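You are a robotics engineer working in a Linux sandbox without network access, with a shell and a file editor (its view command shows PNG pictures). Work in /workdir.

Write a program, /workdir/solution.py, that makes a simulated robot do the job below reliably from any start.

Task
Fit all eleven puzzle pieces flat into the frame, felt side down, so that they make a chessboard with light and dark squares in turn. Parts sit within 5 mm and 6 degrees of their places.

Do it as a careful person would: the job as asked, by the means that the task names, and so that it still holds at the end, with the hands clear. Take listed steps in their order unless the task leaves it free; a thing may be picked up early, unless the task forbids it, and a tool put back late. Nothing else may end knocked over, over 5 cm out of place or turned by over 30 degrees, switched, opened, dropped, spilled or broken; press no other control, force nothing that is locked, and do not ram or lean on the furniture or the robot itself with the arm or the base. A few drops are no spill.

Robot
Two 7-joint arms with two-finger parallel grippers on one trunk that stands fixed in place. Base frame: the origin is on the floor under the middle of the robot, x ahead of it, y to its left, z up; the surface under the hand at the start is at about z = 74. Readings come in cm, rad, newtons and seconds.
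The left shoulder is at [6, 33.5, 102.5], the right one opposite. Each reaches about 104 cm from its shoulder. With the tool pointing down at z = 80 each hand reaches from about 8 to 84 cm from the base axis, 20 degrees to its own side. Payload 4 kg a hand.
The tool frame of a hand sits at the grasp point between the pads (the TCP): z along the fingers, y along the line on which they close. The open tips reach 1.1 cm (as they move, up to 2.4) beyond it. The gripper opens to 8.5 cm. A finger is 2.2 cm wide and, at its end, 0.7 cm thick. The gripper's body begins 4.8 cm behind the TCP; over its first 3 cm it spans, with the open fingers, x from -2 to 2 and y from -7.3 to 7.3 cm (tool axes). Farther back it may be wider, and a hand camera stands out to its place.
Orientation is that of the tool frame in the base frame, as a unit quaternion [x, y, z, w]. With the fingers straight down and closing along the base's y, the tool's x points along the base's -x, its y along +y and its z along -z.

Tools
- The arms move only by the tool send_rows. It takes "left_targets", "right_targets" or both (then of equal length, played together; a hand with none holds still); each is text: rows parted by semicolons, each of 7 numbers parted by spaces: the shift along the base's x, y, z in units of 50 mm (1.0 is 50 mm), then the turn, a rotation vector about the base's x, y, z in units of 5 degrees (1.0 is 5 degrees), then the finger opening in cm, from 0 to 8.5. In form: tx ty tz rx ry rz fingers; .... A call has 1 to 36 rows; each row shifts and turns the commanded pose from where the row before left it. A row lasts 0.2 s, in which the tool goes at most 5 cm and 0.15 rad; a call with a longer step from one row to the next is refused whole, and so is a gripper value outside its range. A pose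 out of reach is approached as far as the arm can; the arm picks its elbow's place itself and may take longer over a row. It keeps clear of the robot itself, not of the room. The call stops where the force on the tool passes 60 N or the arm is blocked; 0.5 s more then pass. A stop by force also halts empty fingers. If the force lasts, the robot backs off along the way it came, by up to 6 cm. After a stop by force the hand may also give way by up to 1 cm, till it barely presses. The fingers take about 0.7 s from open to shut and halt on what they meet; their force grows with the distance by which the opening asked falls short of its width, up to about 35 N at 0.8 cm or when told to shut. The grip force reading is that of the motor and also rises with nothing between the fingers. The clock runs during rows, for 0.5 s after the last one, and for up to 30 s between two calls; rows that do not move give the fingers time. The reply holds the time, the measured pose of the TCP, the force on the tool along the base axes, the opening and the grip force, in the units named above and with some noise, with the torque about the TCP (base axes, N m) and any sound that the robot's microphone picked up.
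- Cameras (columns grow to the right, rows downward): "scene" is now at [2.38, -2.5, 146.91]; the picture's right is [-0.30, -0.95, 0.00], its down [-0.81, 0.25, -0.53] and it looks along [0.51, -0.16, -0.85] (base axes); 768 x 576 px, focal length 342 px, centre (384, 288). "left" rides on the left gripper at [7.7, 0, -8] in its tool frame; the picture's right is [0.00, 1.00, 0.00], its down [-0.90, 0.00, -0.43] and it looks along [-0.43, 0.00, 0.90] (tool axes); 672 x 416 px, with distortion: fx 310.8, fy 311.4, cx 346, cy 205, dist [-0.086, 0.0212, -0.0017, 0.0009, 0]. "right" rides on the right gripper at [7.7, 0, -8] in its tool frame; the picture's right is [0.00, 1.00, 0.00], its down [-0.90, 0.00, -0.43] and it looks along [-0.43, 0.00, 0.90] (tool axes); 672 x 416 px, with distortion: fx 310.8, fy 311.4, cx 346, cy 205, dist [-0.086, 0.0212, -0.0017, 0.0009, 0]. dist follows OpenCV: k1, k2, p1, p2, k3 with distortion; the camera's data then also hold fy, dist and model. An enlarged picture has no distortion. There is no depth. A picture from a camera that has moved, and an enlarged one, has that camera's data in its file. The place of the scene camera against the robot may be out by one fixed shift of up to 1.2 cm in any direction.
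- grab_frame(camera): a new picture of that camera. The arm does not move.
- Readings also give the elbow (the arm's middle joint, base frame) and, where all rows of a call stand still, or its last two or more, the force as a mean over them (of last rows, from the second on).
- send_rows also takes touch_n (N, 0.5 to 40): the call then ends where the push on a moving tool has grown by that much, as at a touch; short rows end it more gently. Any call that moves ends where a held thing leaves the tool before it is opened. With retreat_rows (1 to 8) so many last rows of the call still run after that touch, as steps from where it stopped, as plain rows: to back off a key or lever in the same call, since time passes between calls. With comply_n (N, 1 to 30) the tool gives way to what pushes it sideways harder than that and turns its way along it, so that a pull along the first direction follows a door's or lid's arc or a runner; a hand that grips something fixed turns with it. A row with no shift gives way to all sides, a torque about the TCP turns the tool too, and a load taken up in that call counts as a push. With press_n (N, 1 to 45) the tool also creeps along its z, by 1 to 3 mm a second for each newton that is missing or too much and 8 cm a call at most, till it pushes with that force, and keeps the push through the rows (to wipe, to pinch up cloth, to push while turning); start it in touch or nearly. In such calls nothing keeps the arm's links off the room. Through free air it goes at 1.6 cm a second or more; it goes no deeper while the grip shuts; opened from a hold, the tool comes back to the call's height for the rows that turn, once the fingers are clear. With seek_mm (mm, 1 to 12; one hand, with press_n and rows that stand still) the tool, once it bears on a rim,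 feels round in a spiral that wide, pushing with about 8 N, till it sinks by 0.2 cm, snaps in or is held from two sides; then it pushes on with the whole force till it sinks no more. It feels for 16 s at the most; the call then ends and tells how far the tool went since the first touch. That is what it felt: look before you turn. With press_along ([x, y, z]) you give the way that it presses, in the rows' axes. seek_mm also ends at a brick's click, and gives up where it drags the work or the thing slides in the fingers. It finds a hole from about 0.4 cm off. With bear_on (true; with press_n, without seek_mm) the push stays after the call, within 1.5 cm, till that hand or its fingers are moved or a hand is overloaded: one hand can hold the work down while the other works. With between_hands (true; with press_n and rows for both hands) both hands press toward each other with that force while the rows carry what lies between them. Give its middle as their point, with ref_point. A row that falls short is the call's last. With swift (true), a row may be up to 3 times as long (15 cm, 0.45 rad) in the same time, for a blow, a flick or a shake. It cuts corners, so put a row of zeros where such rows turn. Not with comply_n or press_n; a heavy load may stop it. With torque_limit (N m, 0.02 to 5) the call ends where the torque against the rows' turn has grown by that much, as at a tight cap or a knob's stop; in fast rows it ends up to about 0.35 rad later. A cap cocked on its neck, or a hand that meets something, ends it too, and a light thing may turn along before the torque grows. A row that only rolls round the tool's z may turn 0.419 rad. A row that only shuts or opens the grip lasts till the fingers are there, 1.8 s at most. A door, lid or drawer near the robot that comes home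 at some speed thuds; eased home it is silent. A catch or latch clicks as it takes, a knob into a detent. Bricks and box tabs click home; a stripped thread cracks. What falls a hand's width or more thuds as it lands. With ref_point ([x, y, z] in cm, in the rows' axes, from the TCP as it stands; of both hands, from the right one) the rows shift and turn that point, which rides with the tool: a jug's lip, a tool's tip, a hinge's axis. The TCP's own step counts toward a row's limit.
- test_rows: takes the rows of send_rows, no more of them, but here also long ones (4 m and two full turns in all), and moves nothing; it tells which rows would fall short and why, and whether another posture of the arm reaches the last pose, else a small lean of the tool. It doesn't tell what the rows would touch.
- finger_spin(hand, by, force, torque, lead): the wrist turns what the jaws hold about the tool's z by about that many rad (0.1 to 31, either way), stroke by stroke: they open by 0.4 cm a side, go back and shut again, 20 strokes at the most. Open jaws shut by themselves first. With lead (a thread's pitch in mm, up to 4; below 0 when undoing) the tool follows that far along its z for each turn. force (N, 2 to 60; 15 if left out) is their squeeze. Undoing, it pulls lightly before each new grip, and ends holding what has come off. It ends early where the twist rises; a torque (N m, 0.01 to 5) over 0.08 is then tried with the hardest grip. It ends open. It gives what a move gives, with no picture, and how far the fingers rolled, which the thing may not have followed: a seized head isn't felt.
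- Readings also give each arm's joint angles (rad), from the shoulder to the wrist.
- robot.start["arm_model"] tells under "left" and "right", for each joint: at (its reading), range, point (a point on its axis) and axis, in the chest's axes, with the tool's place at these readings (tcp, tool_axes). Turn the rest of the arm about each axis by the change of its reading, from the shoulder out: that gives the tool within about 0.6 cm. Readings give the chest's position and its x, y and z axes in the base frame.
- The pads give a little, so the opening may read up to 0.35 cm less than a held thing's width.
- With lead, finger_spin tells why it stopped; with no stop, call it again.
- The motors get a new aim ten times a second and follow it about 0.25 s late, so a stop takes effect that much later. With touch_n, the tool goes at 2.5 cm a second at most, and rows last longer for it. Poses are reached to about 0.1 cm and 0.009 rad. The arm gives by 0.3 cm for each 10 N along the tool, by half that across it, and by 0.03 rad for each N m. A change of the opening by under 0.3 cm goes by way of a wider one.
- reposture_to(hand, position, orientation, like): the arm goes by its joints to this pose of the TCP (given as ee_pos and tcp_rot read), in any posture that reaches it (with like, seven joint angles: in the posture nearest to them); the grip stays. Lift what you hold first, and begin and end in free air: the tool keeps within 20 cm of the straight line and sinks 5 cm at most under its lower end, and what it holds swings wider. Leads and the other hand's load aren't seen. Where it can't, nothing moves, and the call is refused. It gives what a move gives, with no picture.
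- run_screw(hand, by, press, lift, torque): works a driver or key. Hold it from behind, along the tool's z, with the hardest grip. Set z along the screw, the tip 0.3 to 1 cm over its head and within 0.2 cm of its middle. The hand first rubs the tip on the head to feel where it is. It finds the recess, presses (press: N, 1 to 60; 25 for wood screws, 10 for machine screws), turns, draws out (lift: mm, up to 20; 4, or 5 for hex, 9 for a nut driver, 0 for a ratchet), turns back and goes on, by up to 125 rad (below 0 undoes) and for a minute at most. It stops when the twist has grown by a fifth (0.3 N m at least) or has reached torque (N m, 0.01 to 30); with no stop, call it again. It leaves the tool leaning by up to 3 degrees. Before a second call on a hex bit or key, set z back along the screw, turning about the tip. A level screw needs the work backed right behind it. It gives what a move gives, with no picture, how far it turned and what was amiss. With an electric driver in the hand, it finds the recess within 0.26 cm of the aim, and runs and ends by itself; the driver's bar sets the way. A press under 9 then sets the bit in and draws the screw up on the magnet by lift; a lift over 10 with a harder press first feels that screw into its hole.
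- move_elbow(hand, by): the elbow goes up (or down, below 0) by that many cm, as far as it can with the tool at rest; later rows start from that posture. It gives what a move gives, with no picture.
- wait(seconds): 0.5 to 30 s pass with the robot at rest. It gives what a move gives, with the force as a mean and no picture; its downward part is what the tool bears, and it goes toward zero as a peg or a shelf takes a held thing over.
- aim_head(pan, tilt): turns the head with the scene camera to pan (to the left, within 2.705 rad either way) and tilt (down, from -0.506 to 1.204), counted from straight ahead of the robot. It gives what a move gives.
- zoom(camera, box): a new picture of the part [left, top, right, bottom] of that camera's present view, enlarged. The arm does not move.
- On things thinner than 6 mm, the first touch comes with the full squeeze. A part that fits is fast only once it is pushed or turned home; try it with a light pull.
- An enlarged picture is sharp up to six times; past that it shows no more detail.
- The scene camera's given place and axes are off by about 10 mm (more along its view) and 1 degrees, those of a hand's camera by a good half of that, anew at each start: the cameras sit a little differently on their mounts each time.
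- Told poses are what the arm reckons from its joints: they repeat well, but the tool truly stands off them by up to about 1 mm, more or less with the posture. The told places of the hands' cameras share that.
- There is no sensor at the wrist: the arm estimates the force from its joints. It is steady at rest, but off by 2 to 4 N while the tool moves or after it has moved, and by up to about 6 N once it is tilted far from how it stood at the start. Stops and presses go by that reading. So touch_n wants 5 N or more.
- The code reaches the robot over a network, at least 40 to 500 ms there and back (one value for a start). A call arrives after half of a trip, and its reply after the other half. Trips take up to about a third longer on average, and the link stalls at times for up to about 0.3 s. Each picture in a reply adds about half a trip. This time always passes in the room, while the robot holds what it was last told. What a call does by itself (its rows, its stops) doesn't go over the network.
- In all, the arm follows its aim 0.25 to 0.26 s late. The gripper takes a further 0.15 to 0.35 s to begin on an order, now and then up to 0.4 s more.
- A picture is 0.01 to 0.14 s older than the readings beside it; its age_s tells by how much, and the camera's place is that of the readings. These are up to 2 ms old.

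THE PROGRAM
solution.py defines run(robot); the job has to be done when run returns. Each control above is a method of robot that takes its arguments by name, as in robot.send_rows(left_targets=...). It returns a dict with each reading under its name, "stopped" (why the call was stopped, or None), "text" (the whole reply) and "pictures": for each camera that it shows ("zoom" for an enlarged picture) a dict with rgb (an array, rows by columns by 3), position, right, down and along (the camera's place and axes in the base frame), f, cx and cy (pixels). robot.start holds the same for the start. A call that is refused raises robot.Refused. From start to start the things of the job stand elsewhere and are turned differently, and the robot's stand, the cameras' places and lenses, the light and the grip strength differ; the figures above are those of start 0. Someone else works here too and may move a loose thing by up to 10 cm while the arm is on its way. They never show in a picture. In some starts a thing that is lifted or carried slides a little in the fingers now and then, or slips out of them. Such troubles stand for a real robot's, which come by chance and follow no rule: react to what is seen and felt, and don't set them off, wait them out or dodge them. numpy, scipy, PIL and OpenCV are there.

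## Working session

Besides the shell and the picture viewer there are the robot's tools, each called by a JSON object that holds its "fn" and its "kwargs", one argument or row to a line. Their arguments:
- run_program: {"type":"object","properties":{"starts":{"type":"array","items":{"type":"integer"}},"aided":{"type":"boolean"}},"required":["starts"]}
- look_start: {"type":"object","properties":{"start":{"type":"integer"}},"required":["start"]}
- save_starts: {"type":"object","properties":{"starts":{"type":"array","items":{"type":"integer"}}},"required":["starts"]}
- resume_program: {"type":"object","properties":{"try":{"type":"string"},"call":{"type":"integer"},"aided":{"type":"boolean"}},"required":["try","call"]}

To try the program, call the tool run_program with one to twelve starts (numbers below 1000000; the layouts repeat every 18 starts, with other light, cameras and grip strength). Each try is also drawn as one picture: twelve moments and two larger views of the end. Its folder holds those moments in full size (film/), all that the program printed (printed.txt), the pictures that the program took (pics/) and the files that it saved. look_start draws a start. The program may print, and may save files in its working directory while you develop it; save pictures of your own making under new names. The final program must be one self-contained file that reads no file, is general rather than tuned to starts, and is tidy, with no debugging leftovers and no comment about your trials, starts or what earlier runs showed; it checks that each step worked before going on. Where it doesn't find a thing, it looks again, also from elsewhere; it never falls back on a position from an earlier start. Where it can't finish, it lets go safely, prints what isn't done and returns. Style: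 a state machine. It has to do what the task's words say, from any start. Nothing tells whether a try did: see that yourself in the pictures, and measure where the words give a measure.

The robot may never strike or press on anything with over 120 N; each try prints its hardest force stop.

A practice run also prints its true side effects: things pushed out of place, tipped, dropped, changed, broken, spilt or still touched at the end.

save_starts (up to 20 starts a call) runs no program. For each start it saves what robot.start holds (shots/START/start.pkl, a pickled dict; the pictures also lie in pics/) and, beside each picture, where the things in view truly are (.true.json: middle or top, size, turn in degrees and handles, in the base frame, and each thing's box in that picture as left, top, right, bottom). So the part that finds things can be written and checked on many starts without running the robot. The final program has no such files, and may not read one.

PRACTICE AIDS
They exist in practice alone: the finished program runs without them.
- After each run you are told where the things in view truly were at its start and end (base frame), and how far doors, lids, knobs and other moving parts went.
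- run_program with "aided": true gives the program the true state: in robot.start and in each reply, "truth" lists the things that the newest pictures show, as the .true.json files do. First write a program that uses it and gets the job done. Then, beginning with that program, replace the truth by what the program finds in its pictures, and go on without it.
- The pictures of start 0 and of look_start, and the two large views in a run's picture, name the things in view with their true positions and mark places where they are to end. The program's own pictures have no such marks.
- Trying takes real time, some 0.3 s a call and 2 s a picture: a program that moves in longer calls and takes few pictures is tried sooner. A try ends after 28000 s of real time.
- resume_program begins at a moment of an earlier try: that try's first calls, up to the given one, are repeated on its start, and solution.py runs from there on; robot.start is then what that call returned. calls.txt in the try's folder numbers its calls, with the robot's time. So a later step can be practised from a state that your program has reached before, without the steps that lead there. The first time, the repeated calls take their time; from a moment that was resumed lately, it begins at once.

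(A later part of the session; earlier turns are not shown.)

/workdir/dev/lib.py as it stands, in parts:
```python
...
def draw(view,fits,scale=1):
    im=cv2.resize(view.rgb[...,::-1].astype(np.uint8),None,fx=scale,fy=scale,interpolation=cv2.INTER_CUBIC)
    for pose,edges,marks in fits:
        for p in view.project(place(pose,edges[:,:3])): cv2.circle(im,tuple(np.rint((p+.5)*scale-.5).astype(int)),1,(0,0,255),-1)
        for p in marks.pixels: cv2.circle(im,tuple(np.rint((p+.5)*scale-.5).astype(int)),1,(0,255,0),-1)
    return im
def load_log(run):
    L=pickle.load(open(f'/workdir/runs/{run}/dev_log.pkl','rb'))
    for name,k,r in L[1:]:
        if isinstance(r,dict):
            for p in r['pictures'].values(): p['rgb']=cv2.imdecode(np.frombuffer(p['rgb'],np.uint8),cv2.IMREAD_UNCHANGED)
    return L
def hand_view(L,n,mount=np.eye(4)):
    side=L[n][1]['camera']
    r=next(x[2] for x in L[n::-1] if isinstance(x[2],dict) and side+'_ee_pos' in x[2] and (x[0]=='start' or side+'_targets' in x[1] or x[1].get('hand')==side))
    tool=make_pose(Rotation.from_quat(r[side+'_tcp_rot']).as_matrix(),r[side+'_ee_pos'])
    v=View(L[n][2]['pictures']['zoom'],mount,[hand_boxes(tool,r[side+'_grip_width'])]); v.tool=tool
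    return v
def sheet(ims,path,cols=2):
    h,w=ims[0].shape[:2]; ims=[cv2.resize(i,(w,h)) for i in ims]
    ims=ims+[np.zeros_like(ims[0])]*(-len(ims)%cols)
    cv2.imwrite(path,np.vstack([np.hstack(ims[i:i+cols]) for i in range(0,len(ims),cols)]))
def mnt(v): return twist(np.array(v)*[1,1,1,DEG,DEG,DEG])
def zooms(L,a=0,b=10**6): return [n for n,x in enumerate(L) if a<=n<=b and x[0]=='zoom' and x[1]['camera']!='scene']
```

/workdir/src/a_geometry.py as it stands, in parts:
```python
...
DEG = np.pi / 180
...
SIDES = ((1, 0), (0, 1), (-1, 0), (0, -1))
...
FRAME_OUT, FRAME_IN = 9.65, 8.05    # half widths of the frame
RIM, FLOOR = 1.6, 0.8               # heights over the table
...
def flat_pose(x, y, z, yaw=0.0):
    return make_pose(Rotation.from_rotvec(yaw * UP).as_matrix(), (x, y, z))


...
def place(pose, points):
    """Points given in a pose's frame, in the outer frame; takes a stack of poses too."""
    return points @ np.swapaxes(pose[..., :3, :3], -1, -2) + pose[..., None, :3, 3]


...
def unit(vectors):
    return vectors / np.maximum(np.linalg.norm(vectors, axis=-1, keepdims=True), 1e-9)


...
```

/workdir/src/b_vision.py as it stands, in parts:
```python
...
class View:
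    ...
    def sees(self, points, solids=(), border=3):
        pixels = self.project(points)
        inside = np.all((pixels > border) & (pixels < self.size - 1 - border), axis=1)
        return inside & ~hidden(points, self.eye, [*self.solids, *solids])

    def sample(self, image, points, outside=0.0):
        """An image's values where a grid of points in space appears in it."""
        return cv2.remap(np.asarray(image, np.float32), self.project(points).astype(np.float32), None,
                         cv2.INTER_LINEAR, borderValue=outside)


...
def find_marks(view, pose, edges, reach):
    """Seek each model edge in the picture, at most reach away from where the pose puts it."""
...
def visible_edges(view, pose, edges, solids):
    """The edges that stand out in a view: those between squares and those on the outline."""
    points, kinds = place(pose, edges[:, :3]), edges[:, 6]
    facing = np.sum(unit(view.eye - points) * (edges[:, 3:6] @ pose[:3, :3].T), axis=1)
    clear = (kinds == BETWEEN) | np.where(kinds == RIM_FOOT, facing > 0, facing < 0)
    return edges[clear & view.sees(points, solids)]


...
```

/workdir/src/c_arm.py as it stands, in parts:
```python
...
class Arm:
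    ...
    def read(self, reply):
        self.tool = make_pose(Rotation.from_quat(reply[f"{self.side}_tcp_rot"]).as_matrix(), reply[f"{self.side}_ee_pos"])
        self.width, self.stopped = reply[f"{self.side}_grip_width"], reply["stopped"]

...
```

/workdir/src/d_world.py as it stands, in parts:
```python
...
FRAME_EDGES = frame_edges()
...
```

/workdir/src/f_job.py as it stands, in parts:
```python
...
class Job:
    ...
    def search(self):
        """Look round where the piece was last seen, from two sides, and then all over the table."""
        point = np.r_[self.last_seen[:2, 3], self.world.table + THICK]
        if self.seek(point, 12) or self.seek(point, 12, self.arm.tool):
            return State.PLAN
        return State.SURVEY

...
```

```bash
cd /workdir && cat dev/lib.py dev/replay.py build.sh; nproc; free -g; ls runs/007_start2 runs/007_start2/film
```

```text
import glob,pickle,json,time,sys
exec(''.join(open(f).read() for f in sorted(glob.glob('/workdir/src/[a-y]_*.py'))))
np.set_printoptions(precision=3,suppress=True,linewidth=200)
def draw(view,fits,scale=1):
    im=cv2.resize(view.rgb[...,::-1].astype(np.uint8),None,fx=scale,fy=scale,interpolation=cv2.INTER_CUBIC)
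    for pose,edges,marks in fits:
        for p in view.project(place(pose,edges[:,:3])): cv2.circle(im,tuple(np.rint((p+.5)*scale-.5).astype(int)),1,(0,0,255),-1)
        for p in marks.pixels: cv2.circle(im,tuple(np.rint((p+.5)*scale-.5).astype(int)),1,(0,255,0),-1)
    return im
def load_log(run):
    L=pickle.load(open(f'/workdir/runs/{run}/dev_log.pkl','rb'))
    for name,k,r in L[1:]:
        if isinstance(r,dict):
            for p in r['pictures'].values(): p['rgb']=cv2.imdecode(np.frombuffer(p['rgb'],np.uint8),cv2.IMREAD_UNCHANGED)
    return L
def hand_view(L,n,mount=np.eye(4)):
    side=L[n][1]['camera']
    r=next(x[2] for x in L[n::-1] if isinstance(x[2],dict) and side+'_ee_pos' in x[2] and (x[0]=='start' or side+'_targets' in x[1] or x[1].get('hand')==side))
    tool=make_pose(Rotation.from_quat(r[side+'_tcp_rot']).as_matrix(),r[side+'_ee_pos'])
    v=View(L[n][2]['pictures']['zoom'],mount,[hand_boxes(tool,r[side+'_grip_width'])]); v.tool=tool
    return v
def sheet(ims,path,cols=2):
    h,w=ims[0].shape[:2]; ims=[cv2.resize(i,(w,h)) for i in ims]
    ims=ims+[np.zeros_like(ims[0])]*(-len(ims)%cols)
    cv2.imwrite(path,np.vstack([np.hstack(ims[i:i+cols]) for i in range(0,len(ims),cols)]))
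def mnt(v): return twist(np.array(v)*[1,1,1,DEG,DEG,DEG])
def zooms(L,a=0,b=10**6): return [n for n,x in enumerate(L) if a<=n<=b and x[0]=='zoom' and x[1]['camera']!='scene']
"""Replay a logged run through the code that made it (or the present code), calling hooks on each fit."""
import sys
exec(open('/workdir/dev/lib.py').read())
class Diverged(Exception): pass
class Mock:
    class Refused(Exception): pass
    def __init__(s,L,upto): s.L=L; s.n=0; s.start=L[0][2]; s.upto=upto
    def __getattr__(s,name):
        def call(**k):
            s.n+=1
            if s.n>s.upto or s.n>=len(s.L): raise Diverged('end')
            if s.L[s.n][0]!=name: raise Diverged(f'{s.n}: {name} vs {s.L[s.n][0]}')
            if isinstance(s.L[s.n][2],str): raise s.Refused(s.L[s.n][2])
            return s.L[s.n][2]
        return call
def harvest(run,source):
    """Run the old source on the log; keep the arguments of every see_board / see_held call."""
    import copy
    g={}; exec(open(source).read().split('# ===== development')[0],g)
    L=load_log(run); m=Mock(L,10**6); out=[]
    sb=g['World'].see_board; sh=g['Job'].see_held
    def see_board(w,view,solids=()):
        rec=dict(kind='board',n=m.n,frame=w.frame,seated=dict(w.seated),loose=dict(w.loose),table=w.table,solids=list(solids),mount=job.arm.mount)
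        rec['result']=sb(w,view,solids); rec['after']=dict(w.seated); out.append(rec); return rec['result']
    def see_held(j,view):
        rec=dict(kind='held',n=m.n,index=j.index,tool=j.arm.tool,held=j.held,gripped=j.gripped,grip=tuple(j.move.grip),mount=j.arm.mount)
        r=sh(j,view); rec['result']=j.held if r else None; out.append(rec); return r
    g['World'].see_board=see_board; g['Job'].see_held=see_held
    job=g['Job'](m)
    try: job.run()
    except Diverged as e: print('diverged',e)
    pickle.dump(out,open(f'/workdir/runs/{run}/harvest.pkl','wb')); print(run,len(out),m.n,len(L))
if __name__=='__main__':
    for run in sys.argv[2:]: harvest(run,sys.argv[1])
#!/bin/bash
# ./build.sh dev|final
cd /workdir; cat src/[a-y]_*.py > solution.py
if [ "$1" = dev ]; then cat dev/tail.py >> solution.py; fi
python -m py_compile solution.py && wc -l solution.py
2
               total        used        free      shared  buff/cache   available
Mem:               3           0           3           0           0           3
Swap:              0           0           0
runs/007_start2:
calls.txt
dev_log.pkl
dev_log.txt
film
film.png
harvest.pkl
pics
printed.txt
solution.py

runs/007_start2/film:
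00_0s.png
01_33s.png
02_74s.png
03_99s.png
04_122s.png
05_182s.png
06_230s.png
07_319s.png
08_396s.png
09_488s.png
10_669s.png
11_728s.png
```

```bash
cd /workdir && grep -v "settle err" runs/007_start2/dev_log.txt | cut -c1-200 | sed -n 1,140p
```

```text
START->SURVEY calls 1-2 t25 r31 
SURVEY->CALIBRATE calls 3-10 t26 r41 frame (70.21 -0.34 74.00 y-12.9 s0.0) missing []
   mount 5 [-0.25 -0.67  1.71 -0.19 -0.16 -0.09] (36.78 -13.39 75.80 y-40.5 s0.0) worst 0.6
   # 29 send_rows z78.16 F [0.2, 0.2, 3.1] g 0.0 stopped in row 21 (left hand): the force on the tool changed by as much as was asked; the commanded pose now l []
   mount 5 [-0.25 -0.68  1.74 -0.18 -0.16 -0.11] (36.77 -13.39 75.76 y-40.4 s0.0) worst 0.7
CALIBRATE->CALIBRATE calls 11-30 t56 r69 table 73.960 [-0.25 -0.68  1.74 -0.18 -0.16 -0.11] [0. 0. 0. 0. 0. 0.]
   mount 5 [ 0.09  0.16  0.06  0.35 -0.13 -0.09] (29.71 21.13 75.76 y91.0 s0.0) worst 0.5
   # 51 send_rows z78.14 F [0.1, -0.1, 2.6] g 0.0 stopped in row 20 (right hand): the force on the tool changed by as much as was asked; the commanded pose now  []
   mount 5 [ 0.09  0.16  0.08  0.35 -0.13 -0.09] (29.71 21.13 75.74 y91.0 s0.0) worst 0.5
CALIBRATE->FIND_FRAME calls 31-52 t90 r108 table 73.950 [-0.25 -0.68  1.74 -0.18 -0.16 -0.11] [ 0.09  0.16  0.08  0.35 -0.13 -0.09]
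FIND_FRAME->SURVEY calls 53-55 t93 r113 (68.61 0.11 73.95 y-13.9 s0.0) head [-0.93  0.42  0.97 -0.46  0.17  0.55]
SURVEY->PLAN calls 56-65 t99 r127 frame (68.61 0.11 73.95 y166.1 s0.0) missing []
PLAN->APPROACH calls 66-65 t99 r127 piece 0 right w3.9 lean31 depth0.78 drop0.00 spot False at (46.94 -28.24 75.75 y173.4 s0.0)
APPROACH->GRASP calls 66-69 t107 r134 (46.81 -28.14 75.75 y173.2 s0.0)  q [-0.82  0.84 -0.81  1.97  0.06  0.57  1.6 ] model [41.    0.78  2.39]
GRASP->CARRY calls 70-76 t118 r145 width 3.92
CARRY->ALIGN calls 77-78 t122 r151  q [ 0.14  1.23 -0.53  0.73  0.04  0.94  1.06] model [68.69  1.    1.29]
   both 79 [+0.12 -0.06 +0.6d z+2.65 s0.1] inhand [ 0.03 -0.06 -0.03 -0.25 -0.09  0.14] board (68.62 0.12 73.93 y166.2 s0.1)
   best alone [ 0.12  0.12 -0.02] gap 0.215
   both 83 [+0.10 +0.15 +0.2d z+2.18 s0.0] inhand [ 0.02 -0.02 -0.04 -0.26 -0.08  0.13] board (68.62 0.08 73.92 y166.1 s0.2)
   best alone [ 0.12  0.12 -0.02] gap 0.215
ALIGN->INSERT calls 79-86 t130 r164 
   both 88 [+0.19 +0.12 -0.3d z+0.23 s0.3] inhand [ 0.06  0.   -0.01 -0.11 -0.14  0.17] board (68.59 0.07 73.93 y166.1 s0.2)
   best all [0. 0. 0.] gap 0.100
INSERT->RELEASE calls 87-90 t138 r176 
RELEASE->VERIFY calls 91-92 t141 r179 
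   file 0 [-0.03 -0.06 -0.1d z+0.07 s1.5] True
VERIFY->PLAN calls 93-93 t141 r180 0:-0.03,-0.06,-0.1 
PLAN->APPROACH calls 94-93 t141 r180 piece 1 right w5.9 lean-18 depth0.78 drop0.22 spot False at (34.45 -48.13 75.75 y17.0 s0.0)
APPROACH->GRASP calls 94-97 t146 r188 (34.34 -47.89 75.75 y16.9 s0.0)  q [-0.22  0.58  0.14  2.    0.15  0.82  0.52] model [40.56  0.83  0.41]
GRASP->CARRY calls 98-101 t153 r195 width 5.92
CARRY->ALIGN calls 102-103 t160 r205  q [ 0.49  1.23 -0.46  0.64  0.73  1.18  2.05] model [70.07  1.13  2.19]
   both 104 False inhand [ 0.  0. -0.  0.  0.  0.] board (68.59 0.07 73.93 y166.1 s0.2)
ALIGN->CARRY calls 104-106 t162 r211 
CARRY->SET_DOWN calls 107-108 t166 r216  q [ 0.01  1.02 -0.43  1.13  0.72  0.88  2.16] model [62.2   0.78  2.43]
SET_DOWN->PLAN calls 109-113 t175 r228 (75.51 -23.52 75.75 y159.9 s0.0) 
PLAN->APPROACH calls 114-113 t175 r228 piece 1 right w5.9 lean25 depth0.78 drop0.00 spot False at (75.51 -23.52 75.75 y159.9 s0.0)
APPROACH->GRASP calls 114-117 t182 r236 (75.57 -23.51 75.75 y160.6 s0.0)  q [ 0.43  0.92  0.35  1.31 -0.06  0.57 -0.55] model [58.89  0.61 -0.91]
GRASP->CARRY calls 118-124 t192 r245 width 5.92
CARRY->ALIGN calls 125-126 t196 r251  q [ 0.79  1.15  0.43  0.84 -0.06  0.92 -0.88] model [67.78  0.96 -1.1 ]
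   both 127 [+0.04 +0.05 -0.1d z+2.65 s0.6] inhand [-0.05  0.03  0.04 -0.13  0.01  0.05] board (68.65 0.11 73.92 y166.1 s0.4)
   best alone [0.14 0.03 1.02] gap 0.057
ALIGN->INSERT calls 127-130 t200 r258 
   both 132 [+0.16 +0.04 +1.2d z+0.19 s0.3] inhand [-0.05  0.01  0.04 -0.14  0.1   0.02] board (68.64 0.12 73.91 y166.1 s0.3)
   best all [-0.   -0.01  0.09] gap 0.082
INSERT->RELEASE calls 131-134 t207 r269 
RELEASE->VERIFY calls 135-136 t210 r272 
   file 1 [-0.01 -0.02 +0.2d z+0.01 s1.5] True
VERIFY->PLAN calls 137-137 t210 r273 0:-0.03,-0.02,-0.1 1:-0.01,-0.02,+0.2 
PLAN->APPROACH calls 138-137 t210 r273 piece 10 right w3.9 lean0 depth0.78 drop0.00 spot False at (29.71 21.14 75.75 y91.3 s0.0)
APPROACH->GRASP calls 138-141 t215 r279 (29.74 21.13 75.75 y90.9 s0.0)  q [ 1.03  0.88 -0.24  1.29  0.22  1.    0.29] model [59.47  1.    0.44]
GRASP->CARRY calls 142-148 t226 r289 width 3.96
CARRY->ALIGN calls 149-150 t230 r296  q [ 0.23  1.1  -0.58  0.94  0.54  1.24  2.18] model [65.66  1.17  2.45]
   both 151 [+0.09 -0.04 +0.2d z+2.73 s0.4] inhand [ 0.06  0.02 -0.02  0.01 -0.16  0.25] board (68.64 0.02 73.87 y166.1 s0.3)
   best alone [-0.12 -0.12  0.02] gap 0.215
   both 155 [+0.02 -0.11 +0.1d z+2.14 s0.6] inhand [ 0.06  0.01 -0.03  0.01 -0.18  0.21] board (68.67 0.03 73.87 y166.1 s0.2)
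   best alone [-0.12 -0.12  0.02] gap 0.215
ALIGN->INSERT calls 151-158 t238 r309 
   both 160 [-0.21 -0.17 +0.3d z+0.17 s0.4] inhand [ 0.05  0.02 -0.02 -0.   -0.17  0.19] board (68.69 -0.00 73.85 y165.9 s0.1)
   best all [0. 0. 0.] gap 0.090
INSERT->RELEASE calls 159-162 t246 r319 
RELEASE->VERIFY calls 163-164 t249 r322 
   file 10 [+0.02 -0.03 +0.0d z+0.13 s0.2] True
VERIFY->PLAN calls 165-165 t249 r323 0:-0.03,-0.02,-0.1 1:-0.01,-0.02,+0.2 10:+0.02,-0.03,+0.0 
PLAN->APPROACH calls 166-165 t249 r323 piece 7 right w5.9 lean-18 depth0.78 drop0.00 spot False at (34.46 -32.41 75.75 y-45.7 s0.0)
APPROACH->GRASP calls 166-169 t254 r328 (34.37 -32.29 75.75 y-46.1 s0.0)  q [0.24 0.53 0.06 2.12 0.2  0.76 0.42] model [37.26  0.77  0.37]
GRASP->CARRY calls 170-176 t265 r338 width 5.92
CARRY->ALIGN calls 177-178 t271 r346  q [ 0.59  0.94  0.42  1.29 -0.78  0.92 -1.7 ] model [59.56  0.8  -1.97]
   both 179 [+0.20 +0.12 -0.1d z+2.69 s1.0] inhand [ 0.01  0.13  0.03  0.01  0.08 -0.13] board (68.70 0.09 73.97 y166.1 s0.7)
   best alone [-0.05 -0.07 -1.04] gap 0.080
   both 183 [-0.06 +0.27 -0.8d z+2.24 s0.6] inhand [ 0.07  0.1   0.02 -0.01  0.   -0.12] board (68.75 0.46 73.88 y166.0 s1.2)
   best alone [-0.06  0.   -0.94] gap 0.099
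   both 187 [-0.06 -0.05 -0.7d z+2.04 s0.3] inhand [ 0.04  0.1   0.03 -0.06  0.08  0.08] board (68.74 0.42 73.90 y166.0 s1.1)
   best alone [-0.06  0.   -0.89] gap 0.103
ALIGN->INSERT calls 179-190 t283 r364 
   both 192 [-0.11 +0.14 -1.1d z+0.16 s0.2] inhand [ 0.02  0.1   0.01  0.05  0.14 -0.05] board (68.79 0.55 73.89 y166.0 s1.0)
   best all [0. 0. 0.] gap 0.026
INSERT->RELEASE calls 191-194 t290 r375 
RELEASE->VERIFY calls 195-196 t293 r377 
   file 7 [-0.02 -0.18 +0.3d z+0.11 s0.6] True
VERIFY->PLAN calls 197-197 t293 r378 0:-0.18,+0.16,-0.2 1:-0.01,-0.02,+0.2 10:-0.07,+0.29,-0.3 7:-0.02,-0.18,+0.3 
PLAN->APPROACH calls 198-197 t293 r379 piece 9 right w5.9 lean18 depth0.78 drop0.00 spot False at (36.71 -13.45 75.75 y-40.7 s0.0)
APPROACH->GRASP calls 198-201 t301 r386 (36.62 -13.42 75.75 y-40.9 s0.0)  q [-0.18  0.74 -0.76  1.96  0.29  0.75  1.74] model [41.53  0.78  2.39]
GRASP->CARRY calls 202-208 t312 r397 width 5.92
CARRY->ALIGN calls 209-210 t318 r405  q [ 0.75  0.99  0.49  1.18 -0.26  0.8  -0.59] model [61.9   0.82 -0.96]
   both 211 [+0.10 -0.14 -0.1d z+2.57 s0.5] inhand [ 0.07  0.03 -0.04  0.03 -0.19 -0.26] board (68.68 0.12 73.97 y166.0 s0.4)
   best alone [-0.2  -0.15  0.29] gap 0.212
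   both 215 [-0.14 -0.20 +0.2d z+2.10 s0.3] inhand [ 0.03  0.05 -0.04  0.02 -0.25 -0.23] board (68.68 0.10 73.98 y166.1 s0.3)
   best alone [-0.2  -0.14  0.15] gap 0.213
ALIGN->INSERT calls 211-218 t326 r417 
   both 220 [-0.27 -0.17 +0.2d z+0.22 s0.5] inhand [ 0.04  0.07 -0.04  0.01 -0.28 -0.22] board (68.67 0.08 73.97 y166.0 s0.3)
   best all [-0.05 -0.01  0.22] gap -0.172
INSERT->RELEASE calls 219-222 t334 r429 
RELEASE->VERIFY calls 223-224 t337 r432 
   file 9 [-0.04 -0.02 +0.6d z-0.02 s0.2] True
VERIFY->PLAN calls 225-225 t337 r433 0:-0.03,+0.01,+0.4 1:-0.00,+0.01,+0.5 10:-0.02,+0.02,+0.5 7:+0.02,-0.51,+0.4 9:-0.04,-0.02,+0.6 
PLAN->APPROACH calls 226-225 t337 r433 piece 3 left w3.9 lean0 depth0.78 drop0.00 spot False at (43.48 0.30 75.75 y-88.5 s0.0)
APPROACH->GRASP calls 226-231 t346 r441 (43.52 0.33 75.75 y-88.2 s0.0)  q [ 0.65  0.72 -0.08  1.61  0.08  0.81 -0.8 ] model [51.82  0.82  0.75]
GRASP->CARRY calls 232-238 t357 r451 width 3.92
   # 240 send_rows z80.79 F [0.5, 0.8, 0.8] g 2.6 stopped in row 9 (left hand): the held thing left the tool; the commanded pose is now the measured one []
CARRY->SLIPPED calls 239-240 t359 r453  q [ 0.41  0.87 -0.31  1.36  0.29  0.96  0.06] model [57.65  0.94 -0.26]
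SLIPPED->SEARCH calls 241-241 t361 r455 
   file 3 [+15.53 +8.10 +92.1d z-1.04 s1.3] False
SEARCH->PLAN calls 242-244 t364 r460 (46.89 1.22 75.51 y-101.4 s1.3) 
PLAN->APPROACH calls 245-244 t364 r460 piece 3 left w3.9 lean0 depth0.78 drop0.00 spot False at (46.89 1.22 75.51 y-101.4 s1.3)
APPROACH->GRASP calls 245-248 t369 r465 (46.87 1.28 75.71 y-101.3 s0.3)  q [ 0.59  0.77 -0.08  1.5   0.05  0.88 -0.49] model [54.46  0.89  0.44]
GRASP->CARRY calls 249-255 t380 r474 width 3.96
CARRY->ALIGN calls 256-257 t384 r478  q [ 0.28  1.07 -0.46  0.96  0.42  1.2   1.13] model [65.31  1.16 -1.35]
   both 258 [-0.11 -0.01 +0.4d z+2.68 s0.6] inhand [-0.12  0.01 -0.    0.01 -0.09  0.49] board (68.72 0.10 73.97 y166.4 s0.1)
   best alone [-0.12 -0.3   0.05] gap -0.201
   both 262 [-0.04 -0.30 -0.1d z+2.23 s0.2] inhand [-0.09  0.02 -0.02  0.23 -0.02  0.44] board (68.72 0.12 73.95 y166.5 s0.1)
   best alone [-0.12 -0.3   0.07] gap -0.201
ALIGN->INSERT calls 258-265 t392 r489 
   # 266 send_rows z79.82 F [0.5, 0.0, 1.8] g 3.96 stopped in row 8 (left hand): the force on the tool changed by as much as was asked; the commanded pose now li []
   both 267 [-0.15 -0.23 -0.1d z+1.76 s0.2] inhand [-0.12  0.03 -0.01  0.07 -0.03  0.44] board (68.73 0.08 73.96 y166.4 s0.1)
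INSERT->ALIGN calls 266-268 t396 r495 
   both 269 [-0.07 -0.27 -0.1d z+2.65 s0.1] inhand [-0.1   0.05 -0.01 -0.02 -0.01  0.45] board (68.72 0.10 73.98 y166.4 s0.2)
   best alone [-0.12 -0.3   0.03] gap -0.200
ALIGN->INSERT calls 269-272 t400 r500 
   # 273 send_rows z79.67 F [0.1, -1.3, 1.3] g 3.92 stopped in row 10 (left hand): the force on the tool changed by as much as was asked; the commanded pose now l []
   both 274 [-0.17 -0.21 -0.6d z+1.75 s3.4] inhand [-0.14  0.22  0.16  2.92  0.04  0.11] board (68.72 0.06 73.97 y166.4 s0.2)
INSERT->ALIGN calls 273-275 t404 r506 
   both 276 [-0.12 -0.25 -0.5d z+2.85 s2.8] inhand [-0.14  0.2   0.16  2.95  0.04  0.17] board (68.73 0.08 73.98 y166.4 s0.2)
   best alone [-0.12 -0.3  -0.  ] gap -0.197
ALIGN->INSERT calls 276-279 t408 r511 
   both 281 [-0.07 -0.53 +0.9d z+0.48 s3.5] inhand [-0.12  0.    0.02 -0.46 -1.07  0.79] board (68.71 -0.03 73.98 y166.3 s0.4)
INSERT->ALIGN calls 280-282 t414 r519 
   both 283 [+0.09 -0.51 +0.7d z+2.13 s3.1] inhand [-0.13 -0.01  0.01 -0.4  -1.03  0.78] board (68.72 0.01 73.99 y166.3 s0.4)
   best alone [-0.13 -0.27  0.17] gap -0.173
   both 287 [-0.14 -0.31 +0.2d z+2.18 s0.5] inhand [-0.07 -0.    0.01 -0.35 -1.01  0.8 ] board (68.69 0.01 73.98 y166.3 s0.4)
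   best alone [-0.13 -0.27  0.18] gap -0.166
ALIGN->INSERT calls 283-290 t422 r531 
   # 291 send_rows z79.48 F [0.5, -0.5, 1.8] g 3.92 stopped in row 12 (left hand): the force on the tool changed by as much as was asked; the commanded pose now l []
   both 292 [-0.20 -0.29 +0.0d z+1.51 s6.1] inhand [-0.15  0.09  0.13  5.69 -1.25  0.34] board (68.73 -0.00 73.99 y166.3 s0.3)
INSERT->ALIGN calls 291-293 t427 r536 
   both 294 [-0.19 -0.28 -0.0d z+2.84 s6.2] inhand [-0.11  0.09  0.13  5.68 -1.27  0.37] board (68.71 0.01 73.98 y166.3 s0.4)
   best alone [-0.12 -0.25  0.02] gap -0.151
   both 298 [-0.04 -0.22 +0.1d z+2.12 s0.1] inhand [-0.13  0.07  0.13  5.66 -1.3   0.46] board (68.72 0.03 74.01 y166.4 s0.3)
   best alone [-0.12 -0.25 -0.03] gap -0.149
ALIGN->INSERT calls 294-300 t434 r544 
   both 302 [-0.01 -0.29 +0.3d z+0.47 s0.4] inhand [-0.14  0.08  0.13  5.71 -1.28  0.48] board (68.69 -0.13 74.01 y166.2 s0.7)
```

```bash
cd /workdir && cat > tmp/v1.py <<'E'
exec(open('/workdir/dev/lib.py').read())
L=load_log('007_start2')
M={'left':mnt([-0.25,-0.68,1.74,-0.18,-0.16,-0.11]),'right':mnt([0.09,0.16,0.08,0.35,-0.13,-0.09])}
fr=flat_pose(68.65,0.10,73.95,166.1*DEG)
ims=[]
for n in (104,183,197,225):
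    v=hand_view(L,n,M[L[n][1]['camera']])
    e=visible_edges(v,fr,FRAME_EDGES,[])
    m=find_marks(v,fr,e,0.3)
    ims.append(draw(v,[(fr,e,m)],1)); print(ims[-1].shape)
sheet(ims,'tmp/a.png')
E
python tmp/v1.py
```

```text
(416, 672, 3)
(416, 672, 3)
(416, 672, 3)
(416, 672, 3)
```

View /workdir/tmp/a.png

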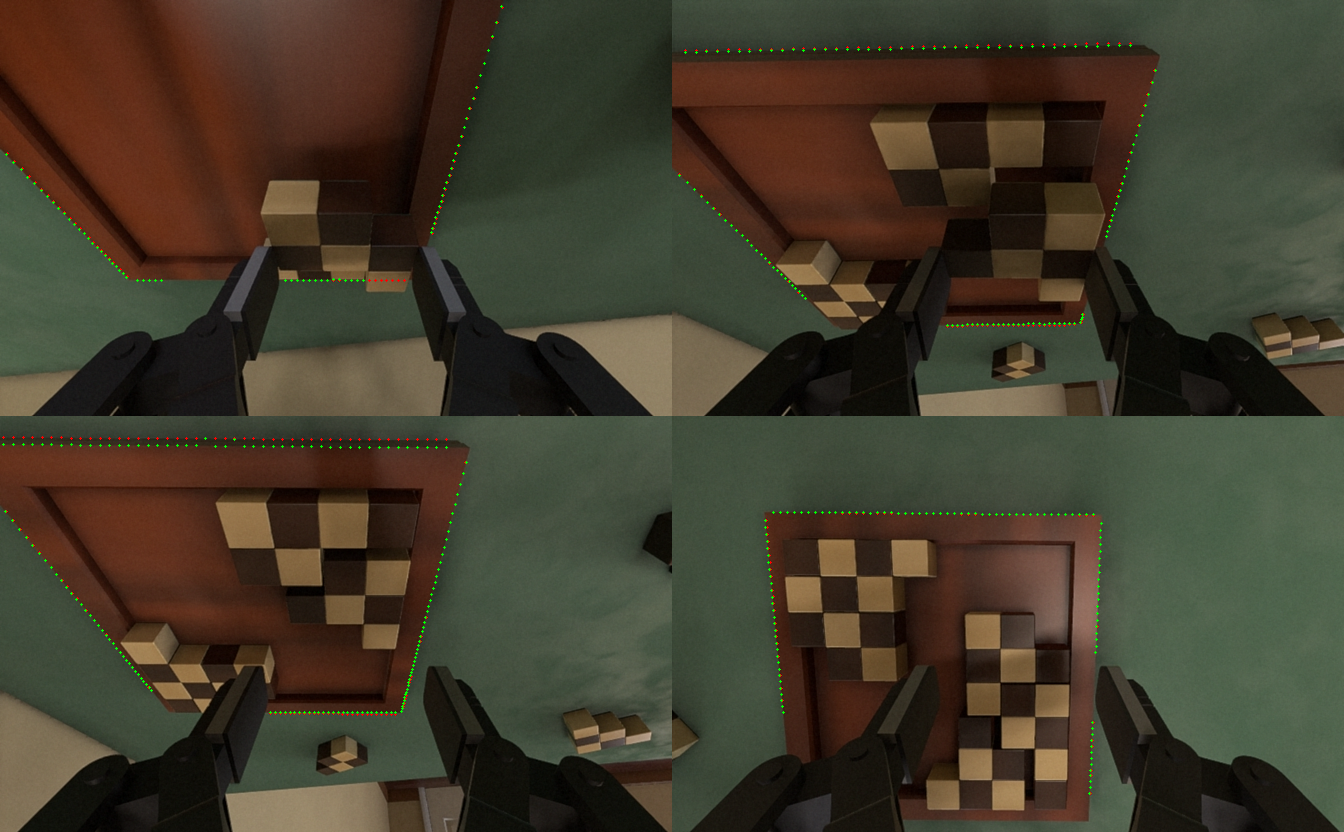

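```bash
cd /workdir && cat > tmp/v2.py <<'E'
exec(open('/workdir/dev/lib.py').read())
import re
def mounts(run):
    t=open(f'/workdir/runs/{run}/dev_log.txt').read()
    l=[x for x in t.split('\n') if x.startswith('CALIBRATE->FIND_FRAME')][0]
    a=re.findall(r'\[([^\]]*)\]',l)
    f=[x for x in t.split('\n') if x.startswith('SURVEY->PLAN')][0]
    m=re.search(r'frame \((\S+) (\S+) (\S+) y(\S+) ',f)
    return {'left':mnt([float(x) for x in a[0].split()]),'right':mnt([float(x) for x in a[1].split()])}, flat_pose(*[float(m.group(i)) for i in (1,2,3)],float(m.group(4))*DEG)
for run in ('007_start2','007_start0','007_start6','007_start9'):
    L=load_log(run); M,fr=mounts(run); print(run)
    k=0
    for n in zooms(L,60):
        v=hand_view(L,n,M[L[n][1]['camera']])
        for nx,ny in SIDES:
            s=np.linspace(-8,8,17)
            P=lambda o,z: place(fr,np.array([(nx*(FRAME_OUT+o)-ny*t,ny*(FRAME_OUT+o)+nx*t,z) for t in s]))
            f=np.sum(unit(v.eye-P(0,0.8))*(fr[:3,:3]@(nx,ny,0)),axis=1)
            ok=v.sees(P(0,0.8),border=15)&(f>0.12)
            if ok.sum()>5 and k<8:
                k+=1
                g=lambda im,o,z: np.median(v.sample(im,P(o,z)[ok][None])[0],axis=0)
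                print(n,'f%.2f'%f[ok].mean(),'top',g(v.rgb,-.6,RIM).round(),'side',g(v.rgb,0,.8).round(),'tab',g(v.rgb,.4,0).round(),'warm %.2f %.2f %.2f'%(g(v.warmth,-.6,RIM),g(v.warmth,0,.8),g(v.warmth,.4,0)))
    del L
E
python tmp/v2.py
```

```text
007_start2
179 f0.24 top [86. 44. 30.] side [47. 36. 24.] tab [60. 69. 55.] warm 0.78 0.39 0.02
183 f0.22 top [77. 40. 26.] side [40. 30. 19.] tab [51. 56. 45.] warm 0.80 0.38 0.02
187 f0.19 top [78. 41. 26.] side [40. 31. 21.] tab [54. 61. 48.] warm 0.80 0.34 0.03
192 f0.25 top [79. 40. 25.] side [41. 29. 18.] tab [55. 63. 50.] warm 0.80 0.45 0.01
197 f0.16 top [89. 48. 30.] side [46. 39. 27.] tab [58. 66. 54.] warm 0.78 0.30 0.03
244 f0.25 top [94. 63. 51.] side [64. 48. 36.] tab [63. 73. 60.] warm 0.60 0.44 0.05
372 f0.13 top [53. 34. 26.] side [33. 28. 18.] tab [46. 54. 43.] warm 0.58 0.33 0.09
382 f0.76 top [63. 29. 15.] side [37. 19.  9.] tab [33. 42. 31.] warm 0.88 0.79 -0.01
007_start0
105 f0.16 top [116.  66.  50.] side [51. 44. 32.] tab [63. 76. 62.] warm 0.70 0.31 0.00
109 f0.13 top [139.  94.  83.] side [57. 49. 37.] tab [68. 80. 66.] warm 0.49 0.32 0.03
114 f0.15 top [106.  55.  42.] side [47. 41. 30.] tab [59. 70. 57.] warm 0.69 0.30 0.02
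119 f0.12 top [136. 110.  95.] side [59. 48. 37.] tab [67. 79. 64.] warm 0.46 0.32 0.06
270 f0.62 top [105.  63.  41.] side [50. 27. 13.] tab [67. 80. 66.] warm 0.69 0.75 0.03
007_start6
62 f0.14 top [110.  67.  49.] side [108.  82.  62.] tab [ 81. 100.  82.] warm 0.70 0.47 0.02
62 f0.21 top [123.  76.  56.] side [59. 53. 38.] tab [79. 95. 78.] warm 0.71 0.33 0.05
90 f0.61 top [107.  62.  44.] side [49. 27. 15.] tab [74. 90. 73.] warm 0.77 0.71 0.03
215 f0.58 top [88. 50. 35.] side [76. 41. 26.] tab [62. 75. 62.] warm 0.75 0.78 0.02
245 f0.42 top [114.  67.  47.] side [54. 35. 21.] tab [71. 89. 73.] warm 0.73 0.60 0.03
343 f0.29 top [84. 49. 37.] side [41. 29. 18.] tab [48. 59. 46.] warm 0.57 0.48 0.03
007_start9
68 f0.20 top [63. 34. 24.] side [27. 23. 14.] tab [37. 45. 35.] warm 0.76 0.37 0.04
90 f0.73 top [75. 40. 25.] side [38. 18.  8.] tab [47. 56. 45.] warm 0.79 0.81 0.02
198 f0.53 top [88. 40. 21.] side [44. 23. 13.] tab [44. 53. 42.] warm 0.91 0.76 0.01
209 f0.22 top [72. 38. 24.] side [37. 30. 21.] tab [46. 56. 44.] warm 0.82 0.37 0.02
213 f0.23 top [73. 37. 22.] side [42. 28. 18.] tab [44. 53. 41.] warm 0.83 0.49 0.02
218 f0.25 top [73. 37. 21.] side [40. 25. 14.] tab [42. 51. 41.] warm 0.87 0.59 0.02
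223 f0.19 top [73. 40. 25.] side [35. 30. 22.] tab [44. 53. 42.] warm 0.80 0.33 0.02
254 f0.41 top [71. 38. 24.] side [40. 23. 13.] tab [48. 58. 47.] warm 0.78 0.66 0.01
```

```bash
cd /workdir && grep -v "settle err" runs/007_start2/dev_log.txt | cut -c1-170 | grep -v "best" | awk '/piece 5/{p=1} p{print; n++} n>42{exit}'
```

```text
PLAN->APPROACH calls 378-377 t544 r673 piece 5 left w3.9 lean0 depth1.35 drop0.00 spot False at (69.53 20.59 75.75 y114.7 s0.0)
APPROACH->GRASP calls 378-383 t553 r685 (69.64 20.69 75.75 y114.9 s0.0)  q [ 0.21  1.01  0.04  0.97 -0.03  1.16 -0.61] model [65.29  1.16  0.64]
GRASP->CARRY calls 384-390 t564 r697 width 3.96
CARRY->ALIGN calls 391-392 t568 r703  q [ 0.53  1.23  0.23  0.53 -0.22  1.4  -1.74] model [71.26  1.4   1.81]
   both 393 [+0.06 +0.02 -0.3d z+2.75 s0.3] inhand [-0.13  0.11  0.01 -0.05 -0.24 -0.2 ] board (68.73 0.09 73.92 y166.4 s0.3)
ALIGN->INSERT calls 393-396 t572 r712 
   # 397 send_rows z79.32 F [0.9, -0.3, 2.4] g 3.96 stopped in row 7 (left hand): the force on the tool changed by as much as was asked; the commanded pose now li []
   both 398 [+0.10 +0.07 +0.2d z+1.89 s0.1] inhand [-0.17  0.1   0.01 -0.1  -0.21 -0.26] board (68.75 0.08 73.91 y166.4 s0.2)
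INSERT->ALIGN calls 397-399 t576 r721 
   both 400 [+0.10 +0.87 -0.7d z+1.88 s7.1] inhand [-0.16  0.91 -0.8   6.93 -1.29 -1.08] board (68.71 0.08 73.92 y166.4 s0.2)
   both 404 [+0.14 +0.10 -0.0d z+2.15 s0.4] inhand [-0.16  0.88 -0.81  6.79 -1.5  -1.  ] board (68.72 0.11 73.94 y166.5 s0.2)
ALIGN->INSERT calls 400-407 t584 r737 
   # 408 send_rows z79.23 F [0.9, 1.3, 2.6] g 3.96 stopped in row 15 (left hand): the force on the tool changed by as much as was asked; the commanded pose now l []
   both 409 [+0.06 +0.11 +0.0d z+0.92 s0.5] inhand [-0.19  0.89 -0.82  6.47 -1.55 -0.9 ] board (68.73 0.12 73.93 y166.5 s0.2)
INSERT->ALIGN calls 408-410 t589 r747 
   both 411 [+0.14 -0.03 -0.0d z+2.58 s0.2] inhand [-0.18  0.94 -0.78  6.92 -1.48 -0.97] board (68.72 0.11 73.97 y166.5 s0.2)
ALIGN->INSERT calls 411-414 t593 r755 
   both 416 [+0.04 +0.07 -0.0d z+0.87 s0.5] inhand [-0.16  0.91 -0.81  6.5  -1.54 -0.95] board (68.72 0.13 73.93 y166.5 s0.2)
INSERT->ALIGN calls 415-417 t599 r767 
   both 418 [+0.15 -0.03 -0.0d z+2.04 s0.6] inhand [-0.16  0.88 -0.81  6.81 -1.5  -0.97] board (68.72 0.11 73.92 y166.5 s0.2)
ALIGN->INSERT calls 418-421 t603 r775 
   both 423 [-0.13 +0.03 +0.0d z+0.89 s0.3] inhand [-0.17  0.89 -0.81  6.61 -1.51 -0.89] board (68.73 0.12 73.92 y166.5 s0.2)
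INSERT->ALIGN calls 422-424 t609 r786 
   both 425 [+0.04 -0.09 +0.1d z+1.99 s0.2] inhand [-0.17  0.88 -0.81  6.74 -1.47 -0.89] board (68.74 0.11 73.95 y166.5 s0.1)
   both 428 [+0.21 -0.10 +0.6d z+2.17 s0.3] inhand [-0.17  0.87 -0.81  6.8  -1.46 -0.96] board (68.71 0.12 73.93 y166.4 s0.1)
ALIGN->INSERT calls 425-431 t616 r798 
   both 433 [+0.14 -0.50 +1.0d z+1.68 s6.1] inhand [-0.17  0.22 -0.07  0.96 -1.21 -0.71] board (68.73 0.10 73.94 y166.5 s0.1)
INSERT->ALIGN calls 432-434 t621 r809 
   both 435 [+0.29 -0.76 +0.8d z+2.72 s6.1] inhand [-0.14  0.22 -0.08  0.92 -1.25 -0.78] board (68.71 0.12 73.95 y166.5 s0.1)
   both 439 [+0.16 +0.04 +0.4d z+2.16 s0.1] inhand [-0.13  0.15 -0.1   0.86 -1.17 -0.83] board (68.71 0.12 73.92 y166.4 s0.1)
ALIGN->INSERT calls 435-442 t629 r823 
   both 444 [+0.10 +0.13 -0.0d z+0.08 s0.4] inhand [-0.15  0.2  -0.08  1.07 -1.16 -0.71] board (68.74 0.11 73.94 y166.6 s0.1)
INSERT->RELEASE calls 443-446 t636 r834 
RELEASE->VERIFY calls 447-448 t640 r837 
   file 5 [+0.03 -0.08 +1.3d z+0.14 s0.8] True
VERIFY->PLAN calls 449-449 t640 r838 0:-0.04,+0.08,+0.5 1:-0.00,-0.04,-0.6 10:+0.06,+0.03,+0.0 7:+0.04,-0.01,+1.4 9:+0.10,+0.08,+0.8 3:+0.02,+0.10,+0.0 2:+0.02,-0.02,+0.2
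PLAN->APPROACH calls 450-449 t640 r838 piece 4 right w3.9 lean0 depth0.78 drop0.90 spot False at (45.00 -56.24 75.75 y-110.8 s0.0)
APPROACH->GRASP calls 450-457 t650 r846 (44.87 -55.94 75.75 y-111.1 s0.0)  q [ 0.01  0.79  0.88  1.77 -0.75  0.94  0.83] model [47.45  0.73  0.16]
GRASP->CARRY calls 458-464 t660 r853 width 3.92
CARRY->ALIGN calls 465-466 t667 r859  q [ 0.82  1.27  1.12  0.74 -1.04  1.51 -1.97] model [69.27  1.31 -2.33]
   both 467 [+0.05 +0.12 +0.4d z+2.68 s0.4] inhand [ 0.09  0.11 -0.01 -0.11  0.24 -0.29] board (68.58 0.02 73.98 y166.2 s0.2)
ALIGN->INSERT calls 467-470 t670 r864 
   both 472 [-0.03 +0.06 +0.4d z+0.91 s0.3] inhand [ 0.03  0.09  0.01 -0.05  0.07 -0.17] board (68.64 0.04 74.00 y166.0 s0.1)
```

```bash
cd /workdir && cat > tmp/v1.py <<'E'
exec(open('/workdir/dev/lib.py').read())
L=load_log('007_start2')
M={'left':mnt([-0.25,-0.68,1.74,-0.18,-0.16,-0.11]),'right':mnt([0.09,0.16,0.08,0.35,-0.13,-0.09])}
ims=[]
zs=zooms(L,385,430); print(zs)
for n in zs[:6]:
    v=hand_view(L,n,M[L[n][1]['camera']])
    im=v.rgb[120:340,190:520,::-1]; im=np.clip(im*1.6,0,255).astype(np.uint8)
    im=cv2.resize(im,None,fx=2,fy=2,interpolation=cv2.INTER_CUBIC); cv2.putText(im,str(n),(5,20),0,0.7,(255,255,255),2)
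    ims.append(im)
sheet(ims,'tmp/a.png')
E
python tmp/v1.py
```

```text
[393, 398, 400, 404, 409, 411, 416, 418, 423, 425, 428]
```

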